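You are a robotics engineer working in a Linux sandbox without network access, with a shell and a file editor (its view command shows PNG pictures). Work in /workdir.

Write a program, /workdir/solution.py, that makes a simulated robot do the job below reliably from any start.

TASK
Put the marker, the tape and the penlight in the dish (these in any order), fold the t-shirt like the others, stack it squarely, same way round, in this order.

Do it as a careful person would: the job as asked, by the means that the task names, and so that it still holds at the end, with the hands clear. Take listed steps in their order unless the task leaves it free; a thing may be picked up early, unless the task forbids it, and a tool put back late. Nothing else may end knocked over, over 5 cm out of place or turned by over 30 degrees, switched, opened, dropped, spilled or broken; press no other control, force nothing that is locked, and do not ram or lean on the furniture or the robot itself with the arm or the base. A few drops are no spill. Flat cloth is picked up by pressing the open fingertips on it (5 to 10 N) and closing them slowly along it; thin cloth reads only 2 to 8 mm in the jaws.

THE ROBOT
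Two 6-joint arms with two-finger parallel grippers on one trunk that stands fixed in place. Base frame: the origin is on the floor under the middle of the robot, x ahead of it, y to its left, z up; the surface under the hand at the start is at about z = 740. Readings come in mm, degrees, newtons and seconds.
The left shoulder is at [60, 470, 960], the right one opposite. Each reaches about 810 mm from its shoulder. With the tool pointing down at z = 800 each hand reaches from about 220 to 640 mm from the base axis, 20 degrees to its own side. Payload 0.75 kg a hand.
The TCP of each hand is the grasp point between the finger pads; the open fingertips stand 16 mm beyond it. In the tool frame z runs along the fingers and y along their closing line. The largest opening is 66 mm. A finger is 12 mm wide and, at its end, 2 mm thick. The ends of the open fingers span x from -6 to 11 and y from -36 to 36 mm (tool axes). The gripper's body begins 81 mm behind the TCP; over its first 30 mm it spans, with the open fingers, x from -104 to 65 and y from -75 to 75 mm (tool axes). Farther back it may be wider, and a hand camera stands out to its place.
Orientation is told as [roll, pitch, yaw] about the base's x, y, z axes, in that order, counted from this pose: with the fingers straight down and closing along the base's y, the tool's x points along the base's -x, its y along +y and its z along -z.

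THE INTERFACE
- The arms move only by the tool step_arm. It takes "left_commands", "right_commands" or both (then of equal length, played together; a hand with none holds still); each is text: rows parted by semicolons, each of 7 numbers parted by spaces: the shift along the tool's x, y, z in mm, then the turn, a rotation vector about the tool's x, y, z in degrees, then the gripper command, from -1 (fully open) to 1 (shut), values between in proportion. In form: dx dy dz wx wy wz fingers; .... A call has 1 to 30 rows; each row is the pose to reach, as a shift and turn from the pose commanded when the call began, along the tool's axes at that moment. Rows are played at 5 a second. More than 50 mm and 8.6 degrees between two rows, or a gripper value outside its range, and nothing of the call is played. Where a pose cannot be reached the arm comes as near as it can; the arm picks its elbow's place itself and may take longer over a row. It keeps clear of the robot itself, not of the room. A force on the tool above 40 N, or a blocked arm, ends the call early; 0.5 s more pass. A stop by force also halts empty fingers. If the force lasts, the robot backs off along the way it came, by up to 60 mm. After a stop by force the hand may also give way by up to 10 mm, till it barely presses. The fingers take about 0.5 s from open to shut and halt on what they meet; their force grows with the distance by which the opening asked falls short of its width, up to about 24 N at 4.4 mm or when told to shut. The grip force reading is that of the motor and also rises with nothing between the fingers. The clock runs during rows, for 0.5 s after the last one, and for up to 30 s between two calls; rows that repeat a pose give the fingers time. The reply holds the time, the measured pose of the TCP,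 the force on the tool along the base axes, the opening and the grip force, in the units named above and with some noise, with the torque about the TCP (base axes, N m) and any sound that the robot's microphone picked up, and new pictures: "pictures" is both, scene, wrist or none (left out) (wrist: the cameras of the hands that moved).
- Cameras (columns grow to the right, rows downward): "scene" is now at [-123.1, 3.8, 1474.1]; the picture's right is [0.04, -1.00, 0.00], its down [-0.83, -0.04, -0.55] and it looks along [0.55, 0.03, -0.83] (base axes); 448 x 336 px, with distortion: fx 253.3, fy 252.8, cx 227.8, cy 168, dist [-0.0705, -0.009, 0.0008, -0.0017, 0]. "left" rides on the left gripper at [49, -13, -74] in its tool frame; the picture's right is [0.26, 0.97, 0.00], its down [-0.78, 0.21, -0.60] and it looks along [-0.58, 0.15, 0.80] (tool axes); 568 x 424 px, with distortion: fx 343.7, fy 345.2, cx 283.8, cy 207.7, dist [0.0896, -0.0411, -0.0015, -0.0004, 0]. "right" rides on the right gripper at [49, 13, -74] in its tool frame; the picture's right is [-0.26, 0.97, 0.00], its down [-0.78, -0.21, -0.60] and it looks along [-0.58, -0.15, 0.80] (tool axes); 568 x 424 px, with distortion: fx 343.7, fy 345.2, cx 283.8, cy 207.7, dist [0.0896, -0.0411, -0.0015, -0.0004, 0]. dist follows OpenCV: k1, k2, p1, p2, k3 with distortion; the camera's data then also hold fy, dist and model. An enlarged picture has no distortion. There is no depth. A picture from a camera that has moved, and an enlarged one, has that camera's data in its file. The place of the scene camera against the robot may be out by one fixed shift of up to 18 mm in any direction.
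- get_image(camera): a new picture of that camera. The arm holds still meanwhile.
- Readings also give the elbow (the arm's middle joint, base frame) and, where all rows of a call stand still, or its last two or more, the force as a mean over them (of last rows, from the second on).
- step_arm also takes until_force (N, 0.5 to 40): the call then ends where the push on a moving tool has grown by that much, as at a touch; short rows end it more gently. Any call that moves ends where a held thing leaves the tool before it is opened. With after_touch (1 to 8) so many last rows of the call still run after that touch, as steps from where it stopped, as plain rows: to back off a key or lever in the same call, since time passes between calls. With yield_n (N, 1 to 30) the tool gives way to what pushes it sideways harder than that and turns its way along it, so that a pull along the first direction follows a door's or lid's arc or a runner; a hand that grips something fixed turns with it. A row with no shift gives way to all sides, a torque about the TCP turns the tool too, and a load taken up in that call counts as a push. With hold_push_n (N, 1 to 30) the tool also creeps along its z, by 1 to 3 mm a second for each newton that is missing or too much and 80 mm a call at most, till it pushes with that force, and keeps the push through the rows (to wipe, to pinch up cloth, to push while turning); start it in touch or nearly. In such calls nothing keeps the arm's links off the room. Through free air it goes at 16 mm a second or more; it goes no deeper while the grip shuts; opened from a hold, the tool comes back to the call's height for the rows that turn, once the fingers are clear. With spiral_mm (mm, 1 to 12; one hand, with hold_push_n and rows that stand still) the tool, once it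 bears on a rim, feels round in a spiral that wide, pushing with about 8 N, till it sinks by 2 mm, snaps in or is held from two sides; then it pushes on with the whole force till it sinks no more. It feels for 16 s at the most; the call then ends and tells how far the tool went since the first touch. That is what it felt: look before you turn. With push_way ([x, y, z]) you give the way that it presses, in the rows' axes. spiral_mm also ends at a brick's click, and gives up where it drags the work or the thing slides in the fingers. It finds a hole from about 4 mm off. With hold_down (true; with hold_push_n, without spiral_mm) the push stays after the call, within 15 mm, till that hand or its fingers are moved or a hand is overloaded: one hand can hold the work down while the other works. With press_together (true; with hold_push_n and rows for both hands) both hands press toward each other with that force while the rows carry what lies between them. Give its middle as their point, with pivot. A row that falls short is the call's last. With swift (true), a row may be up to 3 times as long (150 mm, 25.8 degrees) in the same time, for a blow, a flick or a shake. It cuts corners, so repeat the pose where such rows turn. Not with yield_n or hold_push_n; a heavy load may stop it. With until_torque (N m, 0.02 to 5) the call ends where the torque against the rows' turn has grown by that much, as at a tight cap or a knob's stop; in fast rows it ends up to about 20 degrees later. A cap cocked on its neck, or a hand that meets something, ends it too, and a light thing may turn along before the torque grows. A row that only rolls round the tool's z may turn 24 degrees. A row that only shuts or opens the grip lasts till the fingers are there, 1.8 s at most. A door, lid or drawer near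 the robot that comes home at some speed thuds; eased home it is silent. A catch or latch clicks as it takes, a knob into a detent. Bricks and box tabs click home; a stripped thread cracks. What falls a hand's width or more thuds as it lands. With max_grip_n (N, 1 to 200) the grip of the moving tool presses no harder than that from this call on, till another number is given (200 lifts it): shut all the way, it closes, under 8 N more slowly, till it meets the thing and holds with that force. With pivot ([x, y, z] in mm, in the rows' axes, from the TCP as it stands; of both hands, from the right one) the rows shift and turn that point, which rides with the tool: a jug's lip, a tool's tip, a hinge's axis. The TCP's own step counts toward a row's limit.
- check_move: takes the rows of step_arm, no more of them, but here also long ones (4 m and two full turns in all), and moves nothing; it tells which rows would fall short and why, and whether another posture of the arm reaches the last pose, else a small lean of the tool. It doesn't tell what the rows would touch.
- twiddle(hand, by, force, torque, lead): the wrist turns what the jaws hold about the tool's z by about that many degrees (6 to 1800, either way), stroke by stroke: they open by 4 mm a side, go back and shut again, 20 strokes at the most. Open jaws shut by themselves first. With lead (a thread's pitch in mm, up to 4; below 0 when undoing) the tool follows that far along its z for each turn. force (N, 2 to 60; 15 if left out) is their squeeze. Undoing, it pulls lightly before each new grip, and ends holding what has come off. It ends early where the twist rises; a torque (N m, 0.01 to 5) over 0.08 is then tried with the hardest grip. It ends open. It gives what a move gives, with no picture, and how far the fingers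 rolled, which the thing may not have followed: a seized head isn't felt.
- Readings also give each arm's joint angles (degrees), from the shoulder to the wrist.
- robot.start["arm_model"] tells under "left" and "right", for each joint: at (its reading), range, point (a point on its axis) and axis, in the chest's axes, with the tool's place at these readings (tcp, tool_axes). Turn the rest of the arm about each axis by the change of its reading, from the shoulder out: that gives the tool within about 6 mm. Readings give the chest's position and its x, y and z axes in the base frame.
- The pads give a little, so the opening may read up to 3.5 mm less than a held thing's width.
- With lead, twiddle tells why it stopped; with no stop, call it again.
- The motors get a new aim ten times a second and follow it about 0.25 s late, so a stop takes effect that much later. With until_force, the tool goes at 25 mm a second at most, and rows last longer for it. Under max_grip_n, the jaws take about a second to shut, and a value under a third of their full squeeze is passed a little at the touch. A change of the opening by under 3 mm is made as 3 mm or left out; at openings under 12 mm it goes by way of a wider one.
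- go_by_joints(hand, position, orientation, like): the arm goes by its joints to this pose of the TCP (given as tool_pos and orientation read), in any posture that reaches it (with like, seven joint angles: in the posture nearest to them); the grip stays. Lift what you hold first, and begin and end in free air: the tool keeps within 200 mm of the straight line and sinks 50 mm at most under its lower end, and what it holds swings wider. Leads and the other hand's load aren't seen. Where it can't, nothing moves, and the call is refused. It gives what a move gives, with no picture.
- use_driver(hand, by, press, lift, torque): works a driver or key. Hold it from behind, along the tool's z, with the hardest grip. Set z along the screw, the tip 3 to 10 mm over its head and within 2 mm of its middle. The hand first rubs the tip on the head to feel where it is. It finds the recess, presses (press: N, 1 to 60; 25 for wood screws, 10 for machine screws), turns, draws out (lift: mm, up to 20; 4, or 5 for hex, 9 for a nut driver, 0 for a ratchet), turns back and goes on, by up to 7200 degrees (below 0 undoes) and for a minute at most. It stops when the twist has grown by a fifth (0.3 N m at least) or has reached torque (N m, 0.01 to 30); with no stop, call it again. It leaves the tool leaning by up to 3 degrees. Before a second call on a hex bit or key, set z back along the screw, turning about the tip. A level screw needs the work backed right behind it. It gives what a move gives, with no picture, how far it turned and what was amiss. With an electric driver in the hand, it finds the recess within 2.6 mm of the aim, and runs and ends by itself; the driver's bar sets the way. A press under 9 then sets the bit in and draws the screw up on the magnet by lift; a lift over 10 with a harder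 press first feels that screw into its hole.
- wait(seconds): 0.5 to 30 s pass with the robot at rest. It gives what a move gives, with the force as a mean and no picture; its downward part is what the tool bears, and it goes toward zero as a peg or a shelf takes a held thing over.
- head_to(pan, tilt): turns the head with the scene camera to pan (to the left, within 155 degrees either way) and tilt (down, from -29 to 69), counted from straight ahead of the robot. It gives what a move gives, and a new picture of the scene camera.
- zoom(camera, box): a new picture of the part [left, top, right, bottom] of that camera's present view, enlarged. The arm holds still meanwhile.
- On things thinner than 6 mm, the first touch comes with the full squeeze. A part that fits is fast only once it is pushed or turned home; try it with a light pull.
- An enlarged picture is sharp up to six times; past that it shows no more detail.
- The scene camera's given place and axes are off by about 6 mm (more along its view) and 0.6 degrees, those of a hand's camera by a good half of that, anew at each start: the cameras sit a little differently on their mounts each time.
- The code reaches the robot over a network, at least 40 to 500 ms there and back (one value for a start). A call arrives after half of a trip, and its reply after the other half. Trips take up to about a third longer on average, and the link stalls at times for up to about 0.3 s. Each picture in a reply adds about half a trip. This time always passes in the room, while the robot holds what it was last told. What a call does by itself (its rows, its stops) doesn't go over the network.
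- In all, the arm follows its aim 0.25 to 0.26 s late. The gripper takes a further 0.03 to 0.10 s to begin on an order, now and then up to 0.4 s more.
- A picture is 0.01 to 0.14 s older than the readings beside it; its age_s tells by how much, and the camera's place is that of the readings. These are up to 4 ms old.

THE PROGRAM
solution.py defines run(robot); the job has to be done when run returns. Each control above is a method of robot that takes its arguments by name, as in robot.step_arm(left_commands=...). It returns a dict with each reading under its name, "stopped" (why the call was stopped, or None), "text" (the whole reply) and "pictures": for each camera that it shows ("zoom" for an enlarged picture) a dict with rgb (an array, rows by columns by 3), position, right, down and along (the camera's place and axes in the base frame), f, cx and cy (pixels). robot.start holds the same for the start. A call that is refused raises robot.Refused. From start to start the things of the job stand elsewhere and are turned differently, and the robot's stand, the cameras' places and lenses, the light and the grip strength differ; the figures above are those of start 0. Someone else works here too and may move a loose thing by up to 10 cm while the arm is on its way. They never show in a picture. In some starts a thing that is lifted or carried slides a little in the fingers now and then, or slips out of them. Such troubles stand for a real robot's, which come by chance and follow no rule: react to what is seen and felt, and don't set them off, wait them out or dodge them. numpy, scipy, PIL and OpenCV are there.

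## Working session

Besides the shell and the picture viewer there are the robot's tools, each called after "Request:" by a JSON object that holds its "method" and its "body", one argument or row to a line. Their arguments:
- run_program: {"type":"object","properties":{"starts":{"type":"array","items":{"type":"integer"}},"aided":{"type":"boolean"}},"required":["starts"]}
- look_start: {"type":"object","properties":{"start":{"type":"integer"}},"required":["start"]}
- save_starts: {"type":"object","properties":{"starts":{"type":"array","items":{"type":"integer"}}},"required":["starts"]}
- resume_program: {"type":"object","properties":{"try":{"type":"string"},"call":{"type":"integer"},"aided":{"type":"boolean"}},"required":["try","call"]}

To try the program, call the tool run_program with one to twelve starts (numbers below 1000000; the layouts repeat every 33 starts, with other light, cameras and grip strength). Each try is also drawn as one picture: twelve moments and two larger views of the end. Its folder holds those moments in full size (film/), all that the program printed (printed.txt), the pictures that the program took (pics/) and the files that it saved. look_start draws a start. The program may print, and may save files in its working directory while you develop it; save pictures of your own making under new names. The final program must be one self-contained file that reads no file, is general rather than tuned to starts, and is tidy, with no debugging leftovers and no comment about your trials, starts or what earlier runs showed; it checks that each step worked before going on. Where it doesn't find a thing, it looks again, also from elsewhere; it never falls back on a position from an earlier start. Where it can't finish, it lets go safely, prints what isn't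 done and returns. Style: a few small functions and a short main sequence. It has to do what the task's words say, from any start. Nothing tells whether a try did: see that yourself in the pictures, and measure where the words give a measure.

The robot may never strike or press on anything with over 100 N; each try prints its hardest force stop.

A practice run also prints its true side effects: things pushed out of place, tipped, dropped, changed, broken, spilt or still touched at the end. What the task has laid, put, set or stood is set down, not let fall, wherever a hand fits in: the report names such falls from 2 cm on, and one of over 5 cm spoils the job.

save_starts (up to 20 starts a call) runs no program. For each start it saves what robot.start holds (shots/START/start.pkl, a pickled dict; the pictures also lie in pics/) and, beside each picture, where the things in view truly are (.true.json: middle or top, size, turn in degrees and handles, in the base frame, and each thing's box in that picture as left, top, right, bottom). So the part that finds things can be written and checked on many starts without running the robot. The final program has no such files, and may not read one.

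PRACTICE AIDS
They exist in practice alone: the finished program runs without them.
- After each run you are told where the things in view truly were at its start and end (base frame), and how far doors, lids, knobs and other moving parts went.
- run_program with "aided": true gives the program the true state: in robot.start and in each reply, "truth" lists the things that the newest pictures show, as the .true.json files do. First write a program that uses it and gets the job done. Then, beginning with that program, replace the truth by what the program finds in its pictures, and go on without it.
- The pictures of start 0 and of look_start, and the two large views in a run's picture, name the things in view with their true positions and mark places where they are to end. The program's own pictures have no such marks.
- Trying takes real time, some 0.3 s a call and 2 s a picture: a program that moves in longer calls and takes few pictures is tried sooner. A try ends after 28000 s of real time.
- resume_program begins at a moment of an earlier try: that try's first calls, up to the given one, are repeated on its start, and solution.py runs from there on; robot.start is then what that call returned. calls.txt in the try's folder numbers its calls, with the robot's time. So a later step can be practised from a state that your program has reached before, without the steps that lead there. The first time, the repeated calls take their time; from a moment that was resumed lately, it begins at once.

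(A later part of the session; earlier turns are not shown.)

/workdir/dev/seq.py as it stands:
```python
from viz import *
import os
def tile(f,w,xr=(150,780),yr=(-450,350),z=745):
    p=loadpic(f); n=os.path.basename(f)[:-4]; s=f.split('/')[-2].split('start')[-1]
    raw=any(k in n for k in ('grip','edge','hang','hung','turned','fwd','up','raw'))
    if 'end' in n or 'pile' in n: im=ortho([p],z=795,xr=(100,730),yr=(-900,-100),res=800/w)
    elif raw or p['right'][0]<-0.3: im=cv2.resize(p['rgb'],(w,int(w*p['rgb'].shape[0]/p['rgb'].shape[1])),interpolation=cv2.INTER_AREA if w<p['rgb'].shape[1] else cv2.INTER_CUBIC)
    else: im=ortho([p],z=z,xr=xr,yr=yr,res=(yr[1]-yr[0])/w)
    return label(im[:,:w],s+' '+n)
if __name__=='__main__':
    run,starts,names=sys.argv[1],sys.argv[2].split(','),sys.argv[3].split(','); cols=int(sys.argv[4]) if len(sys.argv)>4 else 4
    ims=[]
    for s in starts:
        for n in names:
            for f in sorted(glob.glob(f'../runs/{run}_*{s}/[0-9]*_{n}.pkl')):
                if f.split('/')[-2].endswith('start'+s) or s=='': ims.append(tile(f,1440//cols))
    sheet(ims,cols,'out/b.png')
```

Request:
{"method": "run_program", "body": {
  "starts": [0,1,5,8,9,10,11,2,3,12,7,20],
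  "aided": true
}}

```text
start 0: the program ran to its end; ended at 137 s after 134 calls; force stops 0; side effects: none; picture: runs/015_start0/film.png
truly, at the start (base frame, mm): marker middle [273.0, -326.0, 751.0], turned -13.0 degrees; dish top [314.0, 303.0, 744.0], turned -106.0 degrees; tape middle [431.0, -345.0, 753.0], turned -73.0 degrees; penlight middle [623.0, 333.0, 749.0], turned 114.0 degrees; work t-shirt middle [490.0, -58.0, 750.0], its own corners (two of the hem, then the upper outer ends) [[252.0, -292.0, 742.0], [181.0, 175.0, 750.0], [569.0, 280.0, 747.0], [679.0, -398.0, 744.0]], the middle of its top edge [723.0, -59.0, 742.0], 73% lying open; dish middle [314.0, 303.0, 755.0], turned -106.0 degrees
truly, at the end (base frame, mm): marker middle [273.0, -326.0, 751.0], turned -13.0 degrees; dish top [320.0, 388.0, 744.0], turned -105.0 degrees; tape middle [485.0, -367.0, 767.0], turned -165.0 degrees; penlight middle [623.0, 333.0, 749.0], turned 114.0 degrees; work t-shirt middle [490.0, -58.0, 750.0], its own corners (two of the hem, then the upper outer ends) [[252.0, -292.0, 742.0], [181.0, 175.0, 750.0], [569.0, 280.0, 747.0], [679.0, -398.0, 744.0]], the middle of its top edge [723.0, -59.0, 742.0], 73% lying open; dish middle [320.0, 388.0, 755.0], turned -105.0 degrees; folded t-shirt middle [382.0, -586.0, 769.0], turned -89.0 degrees; folded t-shirt middle [400.0, -593.0, 749.0], turned -91.0 degrees
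Not done: the tape could not be put in the dish

start 1: the program ran to its end; ended at 361 s after 255 calls; force stops 4, the hardest at 54 N; side effects: none; picture: runs/015_start1/film.png
truly, at the start (base frame, mm): marker middle [333.0, -344.0, 751.0], turned 27.0 degrees; dish top [308.0, 309.0, 744.0], turned -91.0 degrees; tape middle [462.0, -349.0, 753.0], turned -96.0 degrees; penlight middle [543.0, 386.0, 749.0], turned -2.0 degrees; work t-shirt middle [490.0, -58.0, 750.0], its own corners (two of the hem, then the upper outer ends) [[252.0, -292.0, 742.0], [181.0, 175.0, 750.0], [569.0, 280.0, 747.0], [679.0, -398.0, 744.0]], the middle of its top edge [723.0, -59.0, 742.0], 73% lying open; dish middle [308.0, 309.0, 755.0], turned -91.0 degrees
truly, at the end (base frame, mm): marker middle [308.0, 285.0, 755.0], turned 178.0 degrees; dish top [313.0, 319.0, 744.0], turned -92.0 degrees; tape middle [368.0, 320.0, 757.0], turned -92.0 degrees; penlight middle [294.0, 361.0, 753.0], turned 2.0 degrees; work t-shirt middle [380.0, -435.0, 772.0], its own corners (two of the hem, then the upper outer ends) [[502.0, -464.0, 787.0], [397.0, -381.0, 765.0], [425.0, -691.0, 794.0], [404.0, -610.0, 789.0]], the middle of its top edge [577.0, -362.0, 747.0], 26% lying open; folded t-shirt middle [383.0, -598.0, 769.0], turned -89.0 degrees; folded t-shirt middle [401.0, -605.0, 749.0], turned -92.0 degrees

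start 5: the program ran to its end; ended at 341 s after 272 calls; force stops 0; side effects: none; picture: runs/015_start5/film.png
truly, at the start (base frame, mm): marker middle [279.0, -356.0, 751.0], turned 4.0 degrees; dish top [315.0, 272.0, 744.0], turned -83.0 degrees; tape middle [470.0, -362.0, 753.0], turned -109.0 degrees; penlight middle [568.0, 382.0, 749.0], turned -2.0 degrees; work t-shirt middle [490.0, -58.0, 750.0], its own corners (two of the hem, then the upper outer ends) [[252.0, -292.0, 742.0], [181.0, 175.0, 750.0], [569.0, 280.0, 747.0], [679.0, -398.0, 744.0]], the middle of its top edge [723.0, -59.0, 742.0], 73% lying open; dish middle [315.0, 272.0, 755.0], turned -83.0 degrees
truly, at the end (base frame, mm): marker middle [330.0, 241.0, 755.0], turned -165.0 degrees; dish top [319.0, 280.0, 744.0], turned -77.0 degrees; tape middle [367.0, 289.0, 757.0], turned -77.0 degrees; penlight middle [290.0, 310.0, 753.0], turned 16.0 degrees; work t-shirt middle [373.0, -590.0, 792.0], its own corners (two of the hem, then the upper outer ends) [[500.0, -553.0, 781.0], [497.0, -667.0, 788.0], [402.0, -555.0, 793.0], [410.0, -599.0, 780.0]], the middle of its top edge [551.0, -579.0, 793.0], 28% lying open; folded t-shirt middle [382.0, -586.0, 769.0], turned -89.0 degrees; folded t-shirt middle [400.0, -593.0, 749.0], turned -91.0 degrees

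start 8: the program ran to its end; ended at 378 s after 270 calls; force stops 0; side effects: none; picture: runs/015_start8/film.png
truly, at the start (base frame, mm): marker middle [296.0, -342.0, 751.0], turned -32.0 degrees; dish top [356.0, 277.0, 744.0], turned -100.0 degrees; tape middle [476.0, -343.0, 753.0], turned -84.0 degrees; penlight middle [559.0, 372.0, 749.0], turned -119.0 degrees; work t-shirt middle [490.0, -58.0, 750.0], its own corners (two of the hem, then the upper outer ends) [[252.0, -292.0, 742.0], [181.0, 175.0, 750.0], [569.0, 280.0, 747.0], [679.0, -398.0, 744.0]], the middle of its top edge [723.0, -59.0, 742.0], 73% lying open; dish middle [356.0, 277.0, 755.0], turned -100.0 degrees
truly, at the end (base frame, mm): marker middle [363.0, 238.0, 753.0], turned 178.0 degrees; dish top [360.0, 281.0, 744.0], turned -93.0 degrees; tape middle [403.0, 273.0, 757.0], turned -94.0 degrees; penlight middle [347.0, 319.0, 753.0], turned 179.0 degrees; work t-shirt middle [380.0, -573.0, 793.0], its own corners (two of the hem, then the upper outer ends) [[494.0, -566.0, 781.0], [490.0, -659.0, 788.0], [397.0, -566.0, 799.0], [402.0, -593.0, 781.0]], the middle of its top edge [540.0, -566.0, 781.0], 28% lying open; folded t-shirt middle [382.0, -586.0, 769.0], turned -89.0 degrees; folded t-shirt middle [400.0, -593.0, 749.0], turned -91.0 degrees

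start 9: the program ran to its end; ended at 430 s after 265 calls; force stops 0; side effects: none; picture: runs/015_start9/film.png
truly, at the start (base frame, mm): marker middle [306.0, -332.0, 751.0], turned -23.0 degrees; dish top [313.0, 294.0, 744.0], turned -98.0 degrees; tape middle [469.0, -342.0, 753.0], turned -92.0 degrees; penlight middle [603.0, 339.0, 749.0], turned 177.0 degrees; work t-shirt middle [490.0, -58.0, 750.0], its own corners (two of the hem, then the upper outer ends) [[252.0, -292.0, 742.0], [181.0, 175.0, 750.0], [569.0, 280.0, 747.0], [679.0, -398.0, 744.0]], the middle of its top edge [723.0, -59.0, 742.0], 73% lying open; dish middle [313.0, 294.0, 755.0], turned -98.0 degrees
truly, at the end (base frame, mm): marker middle [318.0, 263.0, 755.0], turned -180.0 degrees; dish top [319.0, 301.0, 744.0], turned -92.0 degrees; tape middle [371.0, 301.0, 757.0], turned -89.0 degrees; penlight middle [299.0, 339.0, 753.0], turned -180.0 degrees; work t-shirt middle [367.0, -588.0, 787.0], its own corners (two of the hem, then the upper outer ends) [[484.0, -528.0, 785.0], [492.0, -684.0, 791.0], [420.0, -561.0, 784.0], [398.0, -611.0, 780.0]], the middle of its top edge [515.0, -552.0, 783.0], 27% lying open; folded t-shirt middle [382.0, -646.0, 769.0], turned -88.0 degrees; folded t-shirt middle [400.0, -619.0, 749.0], turned -91.0 degrees

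start 10: the program ran to its end; ended at 291 s after 225 calls; force stops 4, the hardest at 48 N; side effects: none; picture: runs/015_start10/film.png
truly, at the start (base frame, mm): marker middle [321.0, -360.0, 751.0], turned -7.0 degrees; dish top [308.0, 309.0, 744.0], turned -90.0 degrees; tape middle [455.0, -359.0, 753.0], turned -78.0 degrees; penlight middle [507.0, 360.0, 749.0], turned 9.0 degrees; work t-shirt middle [490.0, -58.0, 750.0], its own corners (two of the hem, then the upper outer ends) [[252.0, -292.0, 742.0], [181.0, 175.0, 750.0], [569.0, 280.0, 747.0], [679.0, -398.0, 744.0]], the middle of its top edge [723.0, -59.0, 742.0], 73% lying open; dish middle [308.0, 309.0, 755.0], turned -90.0 degrees; folded t-shirt middle [382.0, -586.0, 769.0], turned -89.0 degrees; folded t-shirt middle [400.0, -593.0, 749.0], turned -91.0 degrees
truly, at the end (base frame, mm): marker middle [304.0, 344.0, 755.0], turned 179.0 degrees; dish top [307.0, 385.0, 744.0], turned -91.0 degrees; tape middle [348.0, 385.0, 757.0], turned -92.0 degrees; penlight middle [286.0, 432.0, 753.0], turned -3.0 degrees; work t-shirt middle [380.0, -327.0, 760.0], its own corners (two of the hem, then the upper outer ends) [[475.0, -433.0, 797.0], [381.0, -246.0, 778.0], [402.0, -92.0, 757.0], [380.0, -611.0, 789.0]], the middle of its top edge [566.0, -305.0, 742.0], 39% lying open; dish middle [307.0, 385.0, 755.0], turned -91.0 degrees
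Not done: taking the folded side failed three times

start 11: the program ran to its end; ended at 409 s after 288 calls; force stops 0; side effects: none; picture: runs/015_start11/film.png
truly, at the start (base frame, mm): marker middle [270.0, -320.0, 751.0], turned 10.0 degrees; dish top [323.0, 278.0, 744.0], turned -99.0 degrees; tape middle [450.0, -333.0, 753.0], turned -97.0 degrees; penlight middle [519.0, 427.0, 749.0], turned 70.0 degrees; work t-shirt middle [490.0, -58.0, 750.0], its own corners (two of the hem, then the upper outer ends) [[252.0, -292.0, 742.0], [181.0, 175.0, 750.0], [569.0, 280.0, 747.0], [679.0, -398.0, 744.0]], the middle of its top edge [723.0, -59.0, 742.0], 73% lying open; dish middle [323.0, 278.0, 755.0], turned -99.0 degrees
truly, at the end (base frame, mm): marker middle [295.0, 252.0, 753.0], turned 158.0 degrees; dish top [311.0, 289.0, 744.0], turned -108.0 degrees; tape middle [358.0, 273.0, 757.0], turned -112.0 degrees; penlight middle [299.0, 334.0, 753.0], turned -19.0 degrees; work t-shirt middle [369.0, -588.0, 790.0], its own corners (two of the hem, then the upper outer ends) [[517.0, -516.0, 781.0], [475.0, -679.0, 787.0], [417.0, -570.0, 784.0], [411.0, -636.0, 780.0]], the middle of its top edge [547.0, -561.0, 786.0], 29% lying open; folded t-shirt middle [382.0, -589.0, 769.0], turned -89.0 degrees; folded t-shirt middle [400.0, -594.0, 749.0], turned -91.0 degrees

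start 2: the program ran to its end; ended at 424 s after 290 calls; force stops 0; side effects: none; picture: runs/015_start2/film.png
truly, at the start (base frame, mm): marker middle [390.0, -339.0, 751.0], turned 3.0 degrees; dish top [413.0, 285.0, 744.0], turned -76.0 degrees; tape middle [511.0, -370.0, 753.0], turned -51.0 degrees; penlight middle [606.0, 350.0, 749.0], turned 158.0 degrees; work t-shirt middle [590.0, -58.0, 750.0], its own corners (two of the hem, then the upper outer ends) [[352.0, -292.0, 742.0], [281.0, 175.0, 750.0], [669.0, 280.0, 747.0], [779.0, -398.0, 744.0]], the middle of its top edge [823.0, -59.0, 742.0], 73% lying open
truly, at the end (base frame, mm): marker middle [397.0, 261.0, 755.0], turned -178.0 degrees; dish top [394.0, 297.0, 744.0], turned -85.0 degrees; tape middle [450.0, 304.0, 757.0], turned -85.0 degrees; penlight middle [375.0, 341.0, 753.0], turned 179.0 degrees; work t-shirt middle [468.0, -589.0, 791.0], its own corners (two of the hem, then the upper outer ends) [[593.0, -562.0, 781.0], [569.0, -616.0, 781.0], [480.0, -574.0, 791.0], [523.0, -639.0, 780.0]], the middle of its top edge [644.0, -605.0, 781.0], 27% lying open; folded t-shirt middle [480.0, -624.0, 769.0], turned -90.0 degrees; folded t-shirt middle [499.0, -609.0, 749.0], turned -92.0 degrees

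start 3: the program ran to its end; ended at 106 s after 112 calls; force stops 0; side effects: none; picture: runs/015_start3/film.png
truly, at the start (base frame, mm): marker middle [372.0, -355.0, 751.0], turned -23.0 degrees; dish top [417.0, 321.0, 744.0], turned -78.0 degrees; tape middle [497.0, -373.0, 753.0], turned -81.0 degrees; penlight middle [583.0, 362.0, 749.0], turned -50.0 degrees; work t-shirt middle [590.0, -58.0, 750.0], its own corners (two of the hem, then the upper outer ends) [[352.0, -292.0, 742.0], [281.0, 175.0, 750.0], [669.0, 280.0, 747.0], [779.0, -398.0, 744.0]], the middle of its top edge [823.0, -59.0, 742.0], 73% lying open; dish middle [417.0, 321.0, 755.0], turned -78.0 degrees
truly, at the end (base frame, mm): marker middle [372.0, -355.0, 751.0], turned -23.0 degrees; dish top [413.0, 392.0, 744.0], turned -77.0 degrees; tape middle [400.0, 26.0, 769.0], turned -171.0 degrees; penlight middle [583.0, 362.0, 749.0], turned -50.0 degrees; work t-shirt middle [587.0, -56.0, 750.0], its own corners (two of the hem, then the upper outer ends) [[356.0, -293.0, 742.0], [275.0, 178.0, 747.0], [669.0, 280.0, 747.0], [779.0, -398.0, 744.0]], the middle of its top edge [823.0, -59.0, 742.0], 75% lying open; folded t-shirt middle [481.0, -586.0, 769.0], turned -89.0 degrees
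Not done: the tape is nowhere to be seen

start 12: the program ran to its end; ended at 152 s after 123 calls; force stops 0; side effects: none; picture: runs/015_start12/film.png
truly, at the start (base frame, mm): marker middle [317.0, -276.0, 751.0], turned 7.0 degrees; dish top [337.0, 365.0, 744.0], turned -93.0 degrees; tape middle [498.0, -295.0, 753.0], turned -96.0 degrees; penlight middle [568.0, 401.0, 749.0], turned -8.0 degrees; work t-shirt middle [540.0, -8.0, 750.0], its own corners (two of the hem, then the upper outer ends) [[302.0, -242.0, 742.0], [231.0, 225.0, 750.0], [619.0, 330.0, 747.0], [729.0, -348.0, 744.0]], the middle of its top edge [773.0, -9.0, 742.0], 73% lying open; dish middle [337.0, 365.0, 755.0], turned -93.0 degrees
truly, at the end (base frame, mm): marker middle [317.0, -276.0, 751.0], turned 7.0 degrees; dish top [333.0, 439.0, 744.0], turned -97.0 degrees; tape middle [312.0, -69.0, 756.0], turned -73.0 degrees; penlight middle [568.0, 401.0, 749.0], turned -8.0 degrees; work t-shirt middle [540.0, -8.0, 750.0], its own corners (two of the hem, then the upper outer ends) [[302.0, -242.0, 742.0], [231.0, 225.0, 750.0], [619.0, 330.0, 747.0], [729.0, -348.0, 744.0]], the middle of its top edge [773.0, -9.0, 742.0], 73% lying open; folded t-shirt middle [432.0, -536.0, 769.0], turned -89.0 degrees; folded t-shirt middle [450.0, -543.0, 749.0], turned -91.0 degrees; dish middle [333.0, 439.0, 755.0], turned -97.0 degrees
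Not done: the tape could not be put in the dish

start 7: the program ran to its end; ended at 488 s after 283 calls; force stops 1, the hardest at 40 N; side effects: none; picture: runs/015_start7/film.png
truly, at the start (base frame, mm): marker middle [269.0, -334.0, 751.0], turned -2.0 degrees; dish top [297.0, 370.0, 744.0], turned -84.0 degrees; tape middle [453.0, -322.0, 753.0], turned -82.0 degrees; penlight middle [487.0, 429.0, 749.0], turned 98.0 degrees; work t-shirt middle [490.0, -8.0, 750.0], its own corners (two of the hem, then the upper outer ends) [[252.0, -242.0, 742.0], [181.0, 225.0, 750.0], [569.0, 330.0, 747.0], [679.0, -348.0, 744.0]], the middle of its top edge [723.0, -9.0, 742.0], 73% lying open; dish middle [297.0, 370.0, 755.0], turned -84.0 degrees
truly, at the end (base frame, mm): marker middle [300.0, 348.0, 755.0], turned -178.0 degrees; dish top [290.0, 380.0, 744.0], turned -87.0 degrees; tape middle [346.0, 389.0, 757.0], turned -87.0 degrees; penlight middle [273.0, 421.0, 767.0], turned -178.0 degrees; work t-shirt middle [371.0, -546.0, 794.0], its own corners (two of the hem, then the upper outer ends) [[505.0, -511.0, 781.0], [492.0, -629.0, 800.0], [383.0, -539.0, 802.0], [399.0, -554.0, 780.0]], the middle of its top edge [519.0, -572.0, 797.0], 27% lying open; folded t-shirt middle [382.0, -536.0, 769.0], turned -89.0 degrees; folded t-shirt middle [400.0, -543.0, 749.0], turned -91.0 degrees; dish middle [290.0, 380.0, 755.0], turned -87.0 degrees

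start 20: the program ran to its end; ended at 393 s after 294 calls; force stops 0; side effects: none; picture: runs/015_start20/film.png
truly, at the start (base frame, mm): marker middle [279.0, -379.0, 751.0], turned -5.0 degrees; dish top [302.0, 288.0, 744.0], turned -109.0 degrees; tape middle [401.0, -389.0, 753.0], turned -107.0 degrees; penlight middle [442.0, 269.0, 749.0], turned -94.0 degrees; work t-shirt middle [490.0, -108.0, 750.0], its own corners (two of the hem, then the upper outer ends) [[252.0, -342.0, 742.0], [181.0, 125.0, 750.0], [569.0, 230.0, 747.0], [679.0, -448.0, 744.0]], the middle of its top edge [723.0, -109.0, 742.0], 73% lying open; dish middle [302.0, 288.0, 755.0], turned -109.0 degrees; folded t-shirt middle [382.0, -636.0, 769.0], turned -89.0 degrees
truly, at the end (base frame, mm): marker middle [286.0, 252.0, 755.0], turned 160.0 degrees; dish top [298.0, 291.0, 744.0], turned -110.0 degrees; tape middle [342.0, 276.0, 757.0], turned -110.0 degrees; penlight middle [292.0, 340.0, 753.0], turned -20.0 degrees; work t-shirt middle [352.0, -641.0, 792.0], its own corners (two of the hem, then the upper outer ends) [[487.0, -582.0, 785.0], [446.0, -713.0, 788.0], [349.0, -614.0, 787.0], [405.0, -668.0, 780.0]], the middle of its top edge [539.0, -654.0, 784.0], 28% lying open; folded t-shirt middle [383.0, -658.0, 769.0], turned -88.0 degrees; folded t-shirt middle [400.0, -651.0, 749.0], turned -91.0 degrees
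```

```bash
cd /workdir; for s in 0 3 12; do echo == $s; sed -n '5,22p' runs/015_start$s/log.txt | cut -c1-260; done; echo == 7;  sed -n '5,/items done/p' runs/015_start7/log.txt | cut -c1-200 | grep -A8 "pick left penl"
```

```text
== 0
[  77] STOP 33.1 None 24 ['right hand out of reach, approached as far as the arm can: row 13 (row 13: joint 5 at its end (1 is at the shoulder); short by 5.0 mm and 5.0 degrees)'] {'right': (array([ 380., -674., 1010.]), array([-2., -5.,  1.]))}
[  79] STOP 34.0 None 11 ['right hand out of reach, approached as far as the arm can: row 1 (row 1: joint 5 at its end (1 is at the shoulder); short by 5.0 mm and 6.0 degrees)'] {'right': (array([ 382., -666., 1010.]), array([ -4., -10.,   0.]))}
[  81] STOP 34.8 None 10 ['right hand out of reach, approached as far as the arm can: row 1 (row 1: joint 5 at its end (1 is at the shoulder); short by 4.0 mm and 4.0 degrees)'] {'right': (array([ 384., -658., 1010.]), array([ -6., -15.,  -2.]))}
[  83] STOP 35.9 None 11 ['right hand out of reach, approached as far as the arm can: row 1 (row 1: joint 5 at its end (1 is at the shoulder); short by 5.0 mm and 6.0 degrees)'] {'right': (array([ 381., -666., 1009.]), array([-3., -5., -2.]))}
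[  84] STOP 36.8 None 10 ['right hand out of reach, approached as far as the arm can: row 1 (row 1: joint 5 at its end (1 is at the shoulder); short by 4.0 mm and 4.0 degrees)'] {'right': (array([ 384., -658., 1009.]), array([-6., -8., -6.]))}
[ 101] pile0 {'own': [[252, -292, 742], [181, 175, 750], [569, 280, 747], [679, -398, 744]], 'nec': [723.0, -59.0, 742.0], 'top': 784.0, 'cor': [[560, 289, 745], [181, 175, 750], [252, -292, 742], [679, -398, 744]]} [[382, -586, 769, -89.0], [400, -593, 749, -
[ 145] dish [319. 385.] 166 396.51550665493875 [320.0, 388.0, 755.0]
[ 151] pick right tape [ 432. -344.] 108 (array([ 429., -338.]), 16) {'centre': [431.0, -345.0, 753.0], 'yaw': -73.0}
[ 160]  down [10.9  8.9 21.5]
[ 176] pick right tape [ 442. -346.] 107 (array([ 441., -345.]), 18) {'centre': [443.0, -348.0, 753.0], 'yaw': -73.0}
[ 196]  down [12.2  8.  21.5]
[ 215] pick right tape [ 455. -349.] 107 (array([ 454., -348.]), 109) {'centre': [455.0, -350.0, 753.0], 'yaw': -73.0}
[ 231]  down [11.6  7.4 21.5]
[ 248] pick right tape [ 465. -351.] 108 (array([ 464., -351.]), 108) {'centre': [466.0, -353.0, 753.0], 'yaw': -72.0}
[ 257]  down [11.7  6.4 21.4]
[ 273] pick right tape [ 476. -354.] 108 (array([ 475., -354.]), 108) {'centre': [476.0, -356.0, 753.0], 'yaw': -72.0}
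[ 282]  down [12.1  6.7 21.6]
[ 297] pick right tape [ 487. -357.] 107 (array([ 486., -357.]), 107) {'centre': [487.0, -359.0, 753.0], 'yaw': -72.0}
== 3
[  79] STOP 32.4 None 24 ['right hand out of reach, approached as far as the arm can: row 9 (row 9: joint 5 at its end (1 is at the shoulder); short by 6.0 mm and 6.0 degrees)'] {'right': (array([ 463., -704., 1010.]), array([-4., -4.,  2.]))}
[  81] STOP 33.4 None 15 ['right hand out of reach, approached as far as the arm can: row 1 (row 1: joint 5 at its end (1 is at the shoulder); short by 8.0 mm and 7.0 degrees)'] {'right': (array([ 466., -696., 1010.]), array([ -6., -11.,   2.]))}
[  84] STOP 34.2 None 16 ['right hand out of reach, approached as far as the arm can: row 1 (row 1: joint 5 at its end (1 is at the shoulder); short by 6.0 mm and 7.0 degrees)'] {'right': (array([ 462., -701., 1011.]), array([-4., -5., -3.]))}
[  85] STOP 35.0 None 15 ['right hand out of reach, approached as far as the arm can: row 1 (row 1: joint 5 at its end (1 is at the shoulder); short by 6.0 mm and 7.0 degrees)'] {'right': (array([ 465., -695., 1011.]), array([ -6., -10.,  -3.]))}
[  87] STOP 35.9 None 16 ['right hand out of reach, approached as far as the arm can: row 1 (row 1: joint 5 at its end (1 is at the shoulder); short by 6.0 mm and 6.0 degrees)'] {'right': (array([ 462., -699., 1008.]), array([-4., -5., -5.]))}
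[  89] STOP 36.7 None 15 ['right hand out of reach, approached as far as the arm can: row 1 (row 1: joint 5 at its end (1 is at the shoulder); short by 5.0 mm and 6.0 degrees)'] {'right': (array([ 465., -694., 1009.]), array([ -8., -10.,  -6.]))}
[  90] STOP 37.5 None 16 ['right hand out of reach, approached as far as the arm can: row 1 (row 1: joint 5 at its end (1 is at the shoulder); short by 6.0 mm and 6.0 degrees)'] {'right': (array([ 461., -699., 1005.]), array([-4., -4., -6.]))}
[  92] STOP 38.4 None 15 ['right hand out of reach, approached as far as the arm can: row 1 (row 1: joint 5 at its end (1 is at the shoulder); short by 6.0 mm and 6.0 degrees)'] {'right': (array([ 464., -694., 1008.]), array([-8., -9., -8.]))}
[  96] STOP 39.4 None 15 ['right hand out of reach, approached as far as the arm can: row 1 (row 1: joint 5 at its end (1 is at the shoulder); short by 5.0 mm and 7.0 degrees)'] {'right': (array([ 455., -695., 1000.]), array([ 0., -7., -2.]))}
[  97] STOP 40.3 None 14 ['right hand out of reach, approached as far as the arm can: row 1 (row 1: joint 5 at its end (1 is at the shoulder); short by 5.0 mm and 7.0 degrees)'] {'right': (array([ 454., -687., 1001.]), array([ -1., -12.,  -5.]))}
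[  99] STOP 41.1 None 15 ['right hand out of reach, approached as far as the arm can: row 1 (row 1: joint 5 at its end (1 is at the shoulder); short by 5.0 mm and 7.0 degrees)'] {'right': (array([ 453., -693.,  998.]), array([-0., -6., -3.]))}
[ 101] STOP 42.0 None 14 ['right hand out of reach, approached as far as the arm can: row 1 (row 1: joint 5 at its end (1 is at the shoulder); short by 5.0 mm and 7.0 degrees)'] {'right': (array([ 453., -686., 1000.]), array([ -1., -12.,  -5.]))}
[ 102] STOP 42.8 None 15 ['right hand out of reach, approached as far as the arm can: row 1 (row 1: joint 5 at its end (1 is at the shoulder); short by 5.0 mm and 6.0 degrees)'] {'right': (array([ 452., -692.,  997.]), array([-1., -5., -3.]))}
[ 104] STOP 43.6 None 14 ['right hand out of reach, approached as far as the arm can: row 1 (row 1: joint 5 at its end (1 is at the shoulder); short by 5.0 mm and 6.0 degrees)'] {'right': (array([ 453., -686.,  999.]), array([ -3., -10.,  -6.]))}
[ 106] STOP 44.5 None 13 ['right hand out of reach, approached as far as the arm can: row 1 (row 1: joint 5 at its end (1 is at the shoulder); short by 5.0 mm and 6.0 degrees)'] {'right': (array([ 453., -679., 1002.]), array([ -5., -16.,  -8.]))}
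[ 107] STOP 45.3 None 15 ['right hand out of reach, approached as far as the arm can: row 1 (row 1: joint 5 at its end (1 is at the shoulder); short by 6.0 mm and 6.0 degrees)'] {'right': (array([ 449., -690.,  996.]), array([-2., -5., -3.]))}
[ 113] pile0 {'own': [[352, -292, 742], [281, 175, 750], [669, 280, 747], [779, -398, 744]], 'nec': [823.0, -59.0, 742.0], 'top': 784.0, 'cor': [[660, 289, 745], [281, 175, 750], [352, -292, 742], [779, -398, 744]]} [[481, -586, 769, -89.0], [499, -592, 749, -
[ 157] dish [410. 383.] 13 396.014750513205 [413.0, 392.0, 755.0]
== 12
[  79] STOP 34.4 None 24 ['right hand out of reach, approached as far as the arm can: row 11 (row 11: joint 5 at its end (1 is at the shoulder); short by 6.0 mm and 7.0 degrees)'] {'right': (array([ 425., -641., 1010.]), array([-3., -7.,  1.]))}
[  81] STOP 35.3 None 13 ['right hand out of reach, approached as far as the arm can: row 1 (row 1: joint 5 at its end (1 is at the shoulder); short by 6.0 mm and 7.0 degrees)'] {'right': (array([ 428., -633., 1010.]), array([ -5., -14.,   1.]))}
[  83] STOP 36.2 None 14 ['right hand out of reach, approached as far as the arm can: row 1 (row 1: joint 5 at its end (1 is at the shoulder); short by 6.0 mm and 7.0 degrees)'] {'right': (array([ 425., -640., 1011.]), array([-3., -6., -1.]))}
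[  85] STOP 37.1 None 13 ['right hand out of reach, approached as far as the arm can: row 1 (row 1: joint 5 at its end (1 is at the shoulder); short by 6.0 mm and 7.0 degrees)'] {'right': (array([ 427., -633., 1010.]), array([ -6., -12.,  -1.]))}
[  87] STOP 38.0 None 14 ['right hand out of reach, approached as far as the arm can: row 1 (row 1: joint 5 at its end (1 is at the shoulder); short by 5.0 mm and 6.0 degrees)'] {'right': (array([ 424., -639., 1010.]), array([-2., -5., -1.]))}
[  89] STOP 39.1 None 13 ['right hand out of reach, approached as far as the arm can: row 1 (row 1: joint 5 at its end (1 is at the shoulder); short by 5.0 mm and 6.0 degrees)'] {'right': (array([ 427., -632., 1010.]), array([ -6., -10.,  -4.]))}
[  91] STOP 40.0 None 14 ['right hand out of reach, approached as far as the arm can: row 1 (row 1: joint 5 at its end (1 is at the shoulder); short by 5.0 mm and 5.0 degrees)'] {'right': (array([ 424., -637., 1007.]), array([-3., -5., -2.]))}
[  92] STOP 40.9 None 13 ['right hand out of reach, approached as far as the arm can: row 1 (row 1: joint 5 at its end (1 is at the shoulder); short by 5.0 mm and 5.0 degrees)'] {'right': (array([ 427., -631., 1009.]), array([-6., -9., -4.]))}
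[  96] STOP 42.1 None 12 ['right hand out of reach, approached as far as the arm can: row 1 (row 1: joint 5 at its end (1 is at the shoulder); short by 3.0 mm and 4.0 degrees)'] {'right': (array([ 425., -623., 1009.]), array([ -7., -14., -10.]))}
[  98] STOP 42.9 None 13 ['right hand out of reach, approached as far as the arm can: row 1 (row 1: joint 5 at its end (1 is at the shoulder); short by 6.0 mm and 6.0 degrees)'] {'right': (array([ 419., -630., 1002.]), array([-2., -5., -4.]))}
[  99] STOP 43.9 None 12 ['right hand out of reach, approached as far as the arm can: row 1 (row 1: joint 5 at its end (1 is at the shoulder); short by 6.0 mm and 6.0 degrees)'] {'right': (array([ 421., -623., 1006.]), array([ -4., -11.,  -9.]))}
[ 101] STOP 44.9 None 13 ['right hand out of reach, approached as far as the arm can: row 1 (row 1: joint 5 at its end (1 is at the shoulder); short by 6.0 mm and 5.0 degrees)'] {'right': (array([ 418., -628., 1001.]), array([-2., -5., -5.]))}
[ 102] STOP 45.8 None 12 ['right hand out of reach, approached as far as the arm can: row 1 (row 1: joint 5 at its end (1 is at the shoulder); short by 6.0 mm and 5.0 degrees)'] {'right': (array([ 420., -622., 1005.]), array([ -4.,  -9., -10.]))}
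[ 104] STOP 46.7 None 13 ['right hand out of reach, approached as far as the arm can: row 1 (row 1: joint 5 at its end (1 is at the shoulder); short by 6.0 mm and 4.0 degrees)'] {'right': (array([ 418., -626., 1000.]), array([-3., -3., -5.]))}
[ 106] STOP 47.5 None 12 ['right hand out of reach, approached as far as the arm can: row 1 (row 1: joint 5 at its end (1 is at the shoulder); short by 6.0 mm and 4.0 degrees)'] {'right': (array([ 420., -621., 1004.]), array([-6., -6., -9.]))}
[ 108] STOP 48.4 None 12 ['right hand out of reach, approached as far as the arm can: row 1 (row 1: joint 5 at its end (1 is at the shoulder); short by 9.0 mm and 6.0 degrees)'] {'right': (array([ 418., -622., 1002.]), array([-5., -5., -7.]))}
[ 115] pile0 {'own': [[302, -242, 742], [231, 225, 750], [619, 330, 747], [729, -348, 744]], 'nec': [773.0, -9.0, 742.0], 'top': 784.0, 'cor': [[610, 339, 745], [231, 225, 750], [302, -242, 742], [729, -348, 744]]} [[432, -536, 769, -89.0], [450, -543, 749, -9
[ 159] dish [335. 442.] 173 444.3609921640113 [333.0, 439.0, 755.0]
== 7
[ 494] pick left penlight [488. 434.] 97 (array([488., 434.]), 98) {'centre': [487.0, 429.0, 749.0], 'yaw': 98.0}
[ 501]  down [-0.  -0.9 -1. ]
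[ 508]  lifted True 29.0
[ 525] STOP 144.4 stopped in row 4 (left hand): the force on the tool passed its limit at 40 N (the readings are from after the stop); the commanded pose is now the measured one 4 [] {'left': (array([
[ 525]  set [268. 482.] 4 [ 3.  -0.8 10.2] 29.0
[ 543] pick right marker [ 273. -333.] 179 (array([ 273., -333.]), 178) {'centre': [269.0, -334.0, 751.0], 'yaw': -2.0}
[ 549]  down [0.1 0.4 0.6]
[ 556]  lifted True 15.8
[ 583]  set [419.   0.] 107 [2.4 3.2 5.3] 15.8
```

```bash
cd /workdir/dev; python3 seq.py 015 1,5,8,9,10,11,2,7,20 half 5; cp out/b.png out/b1.png; python3 seq.py 015 5,8,9,11,2,7,20,1 end 4; cp out/b.png out/b2.png;  python3 seq.py 015 5,8,9,11,2,7,20,1 end3 4; cp out/b.png out/b3.png
```

```text
(no output)
```

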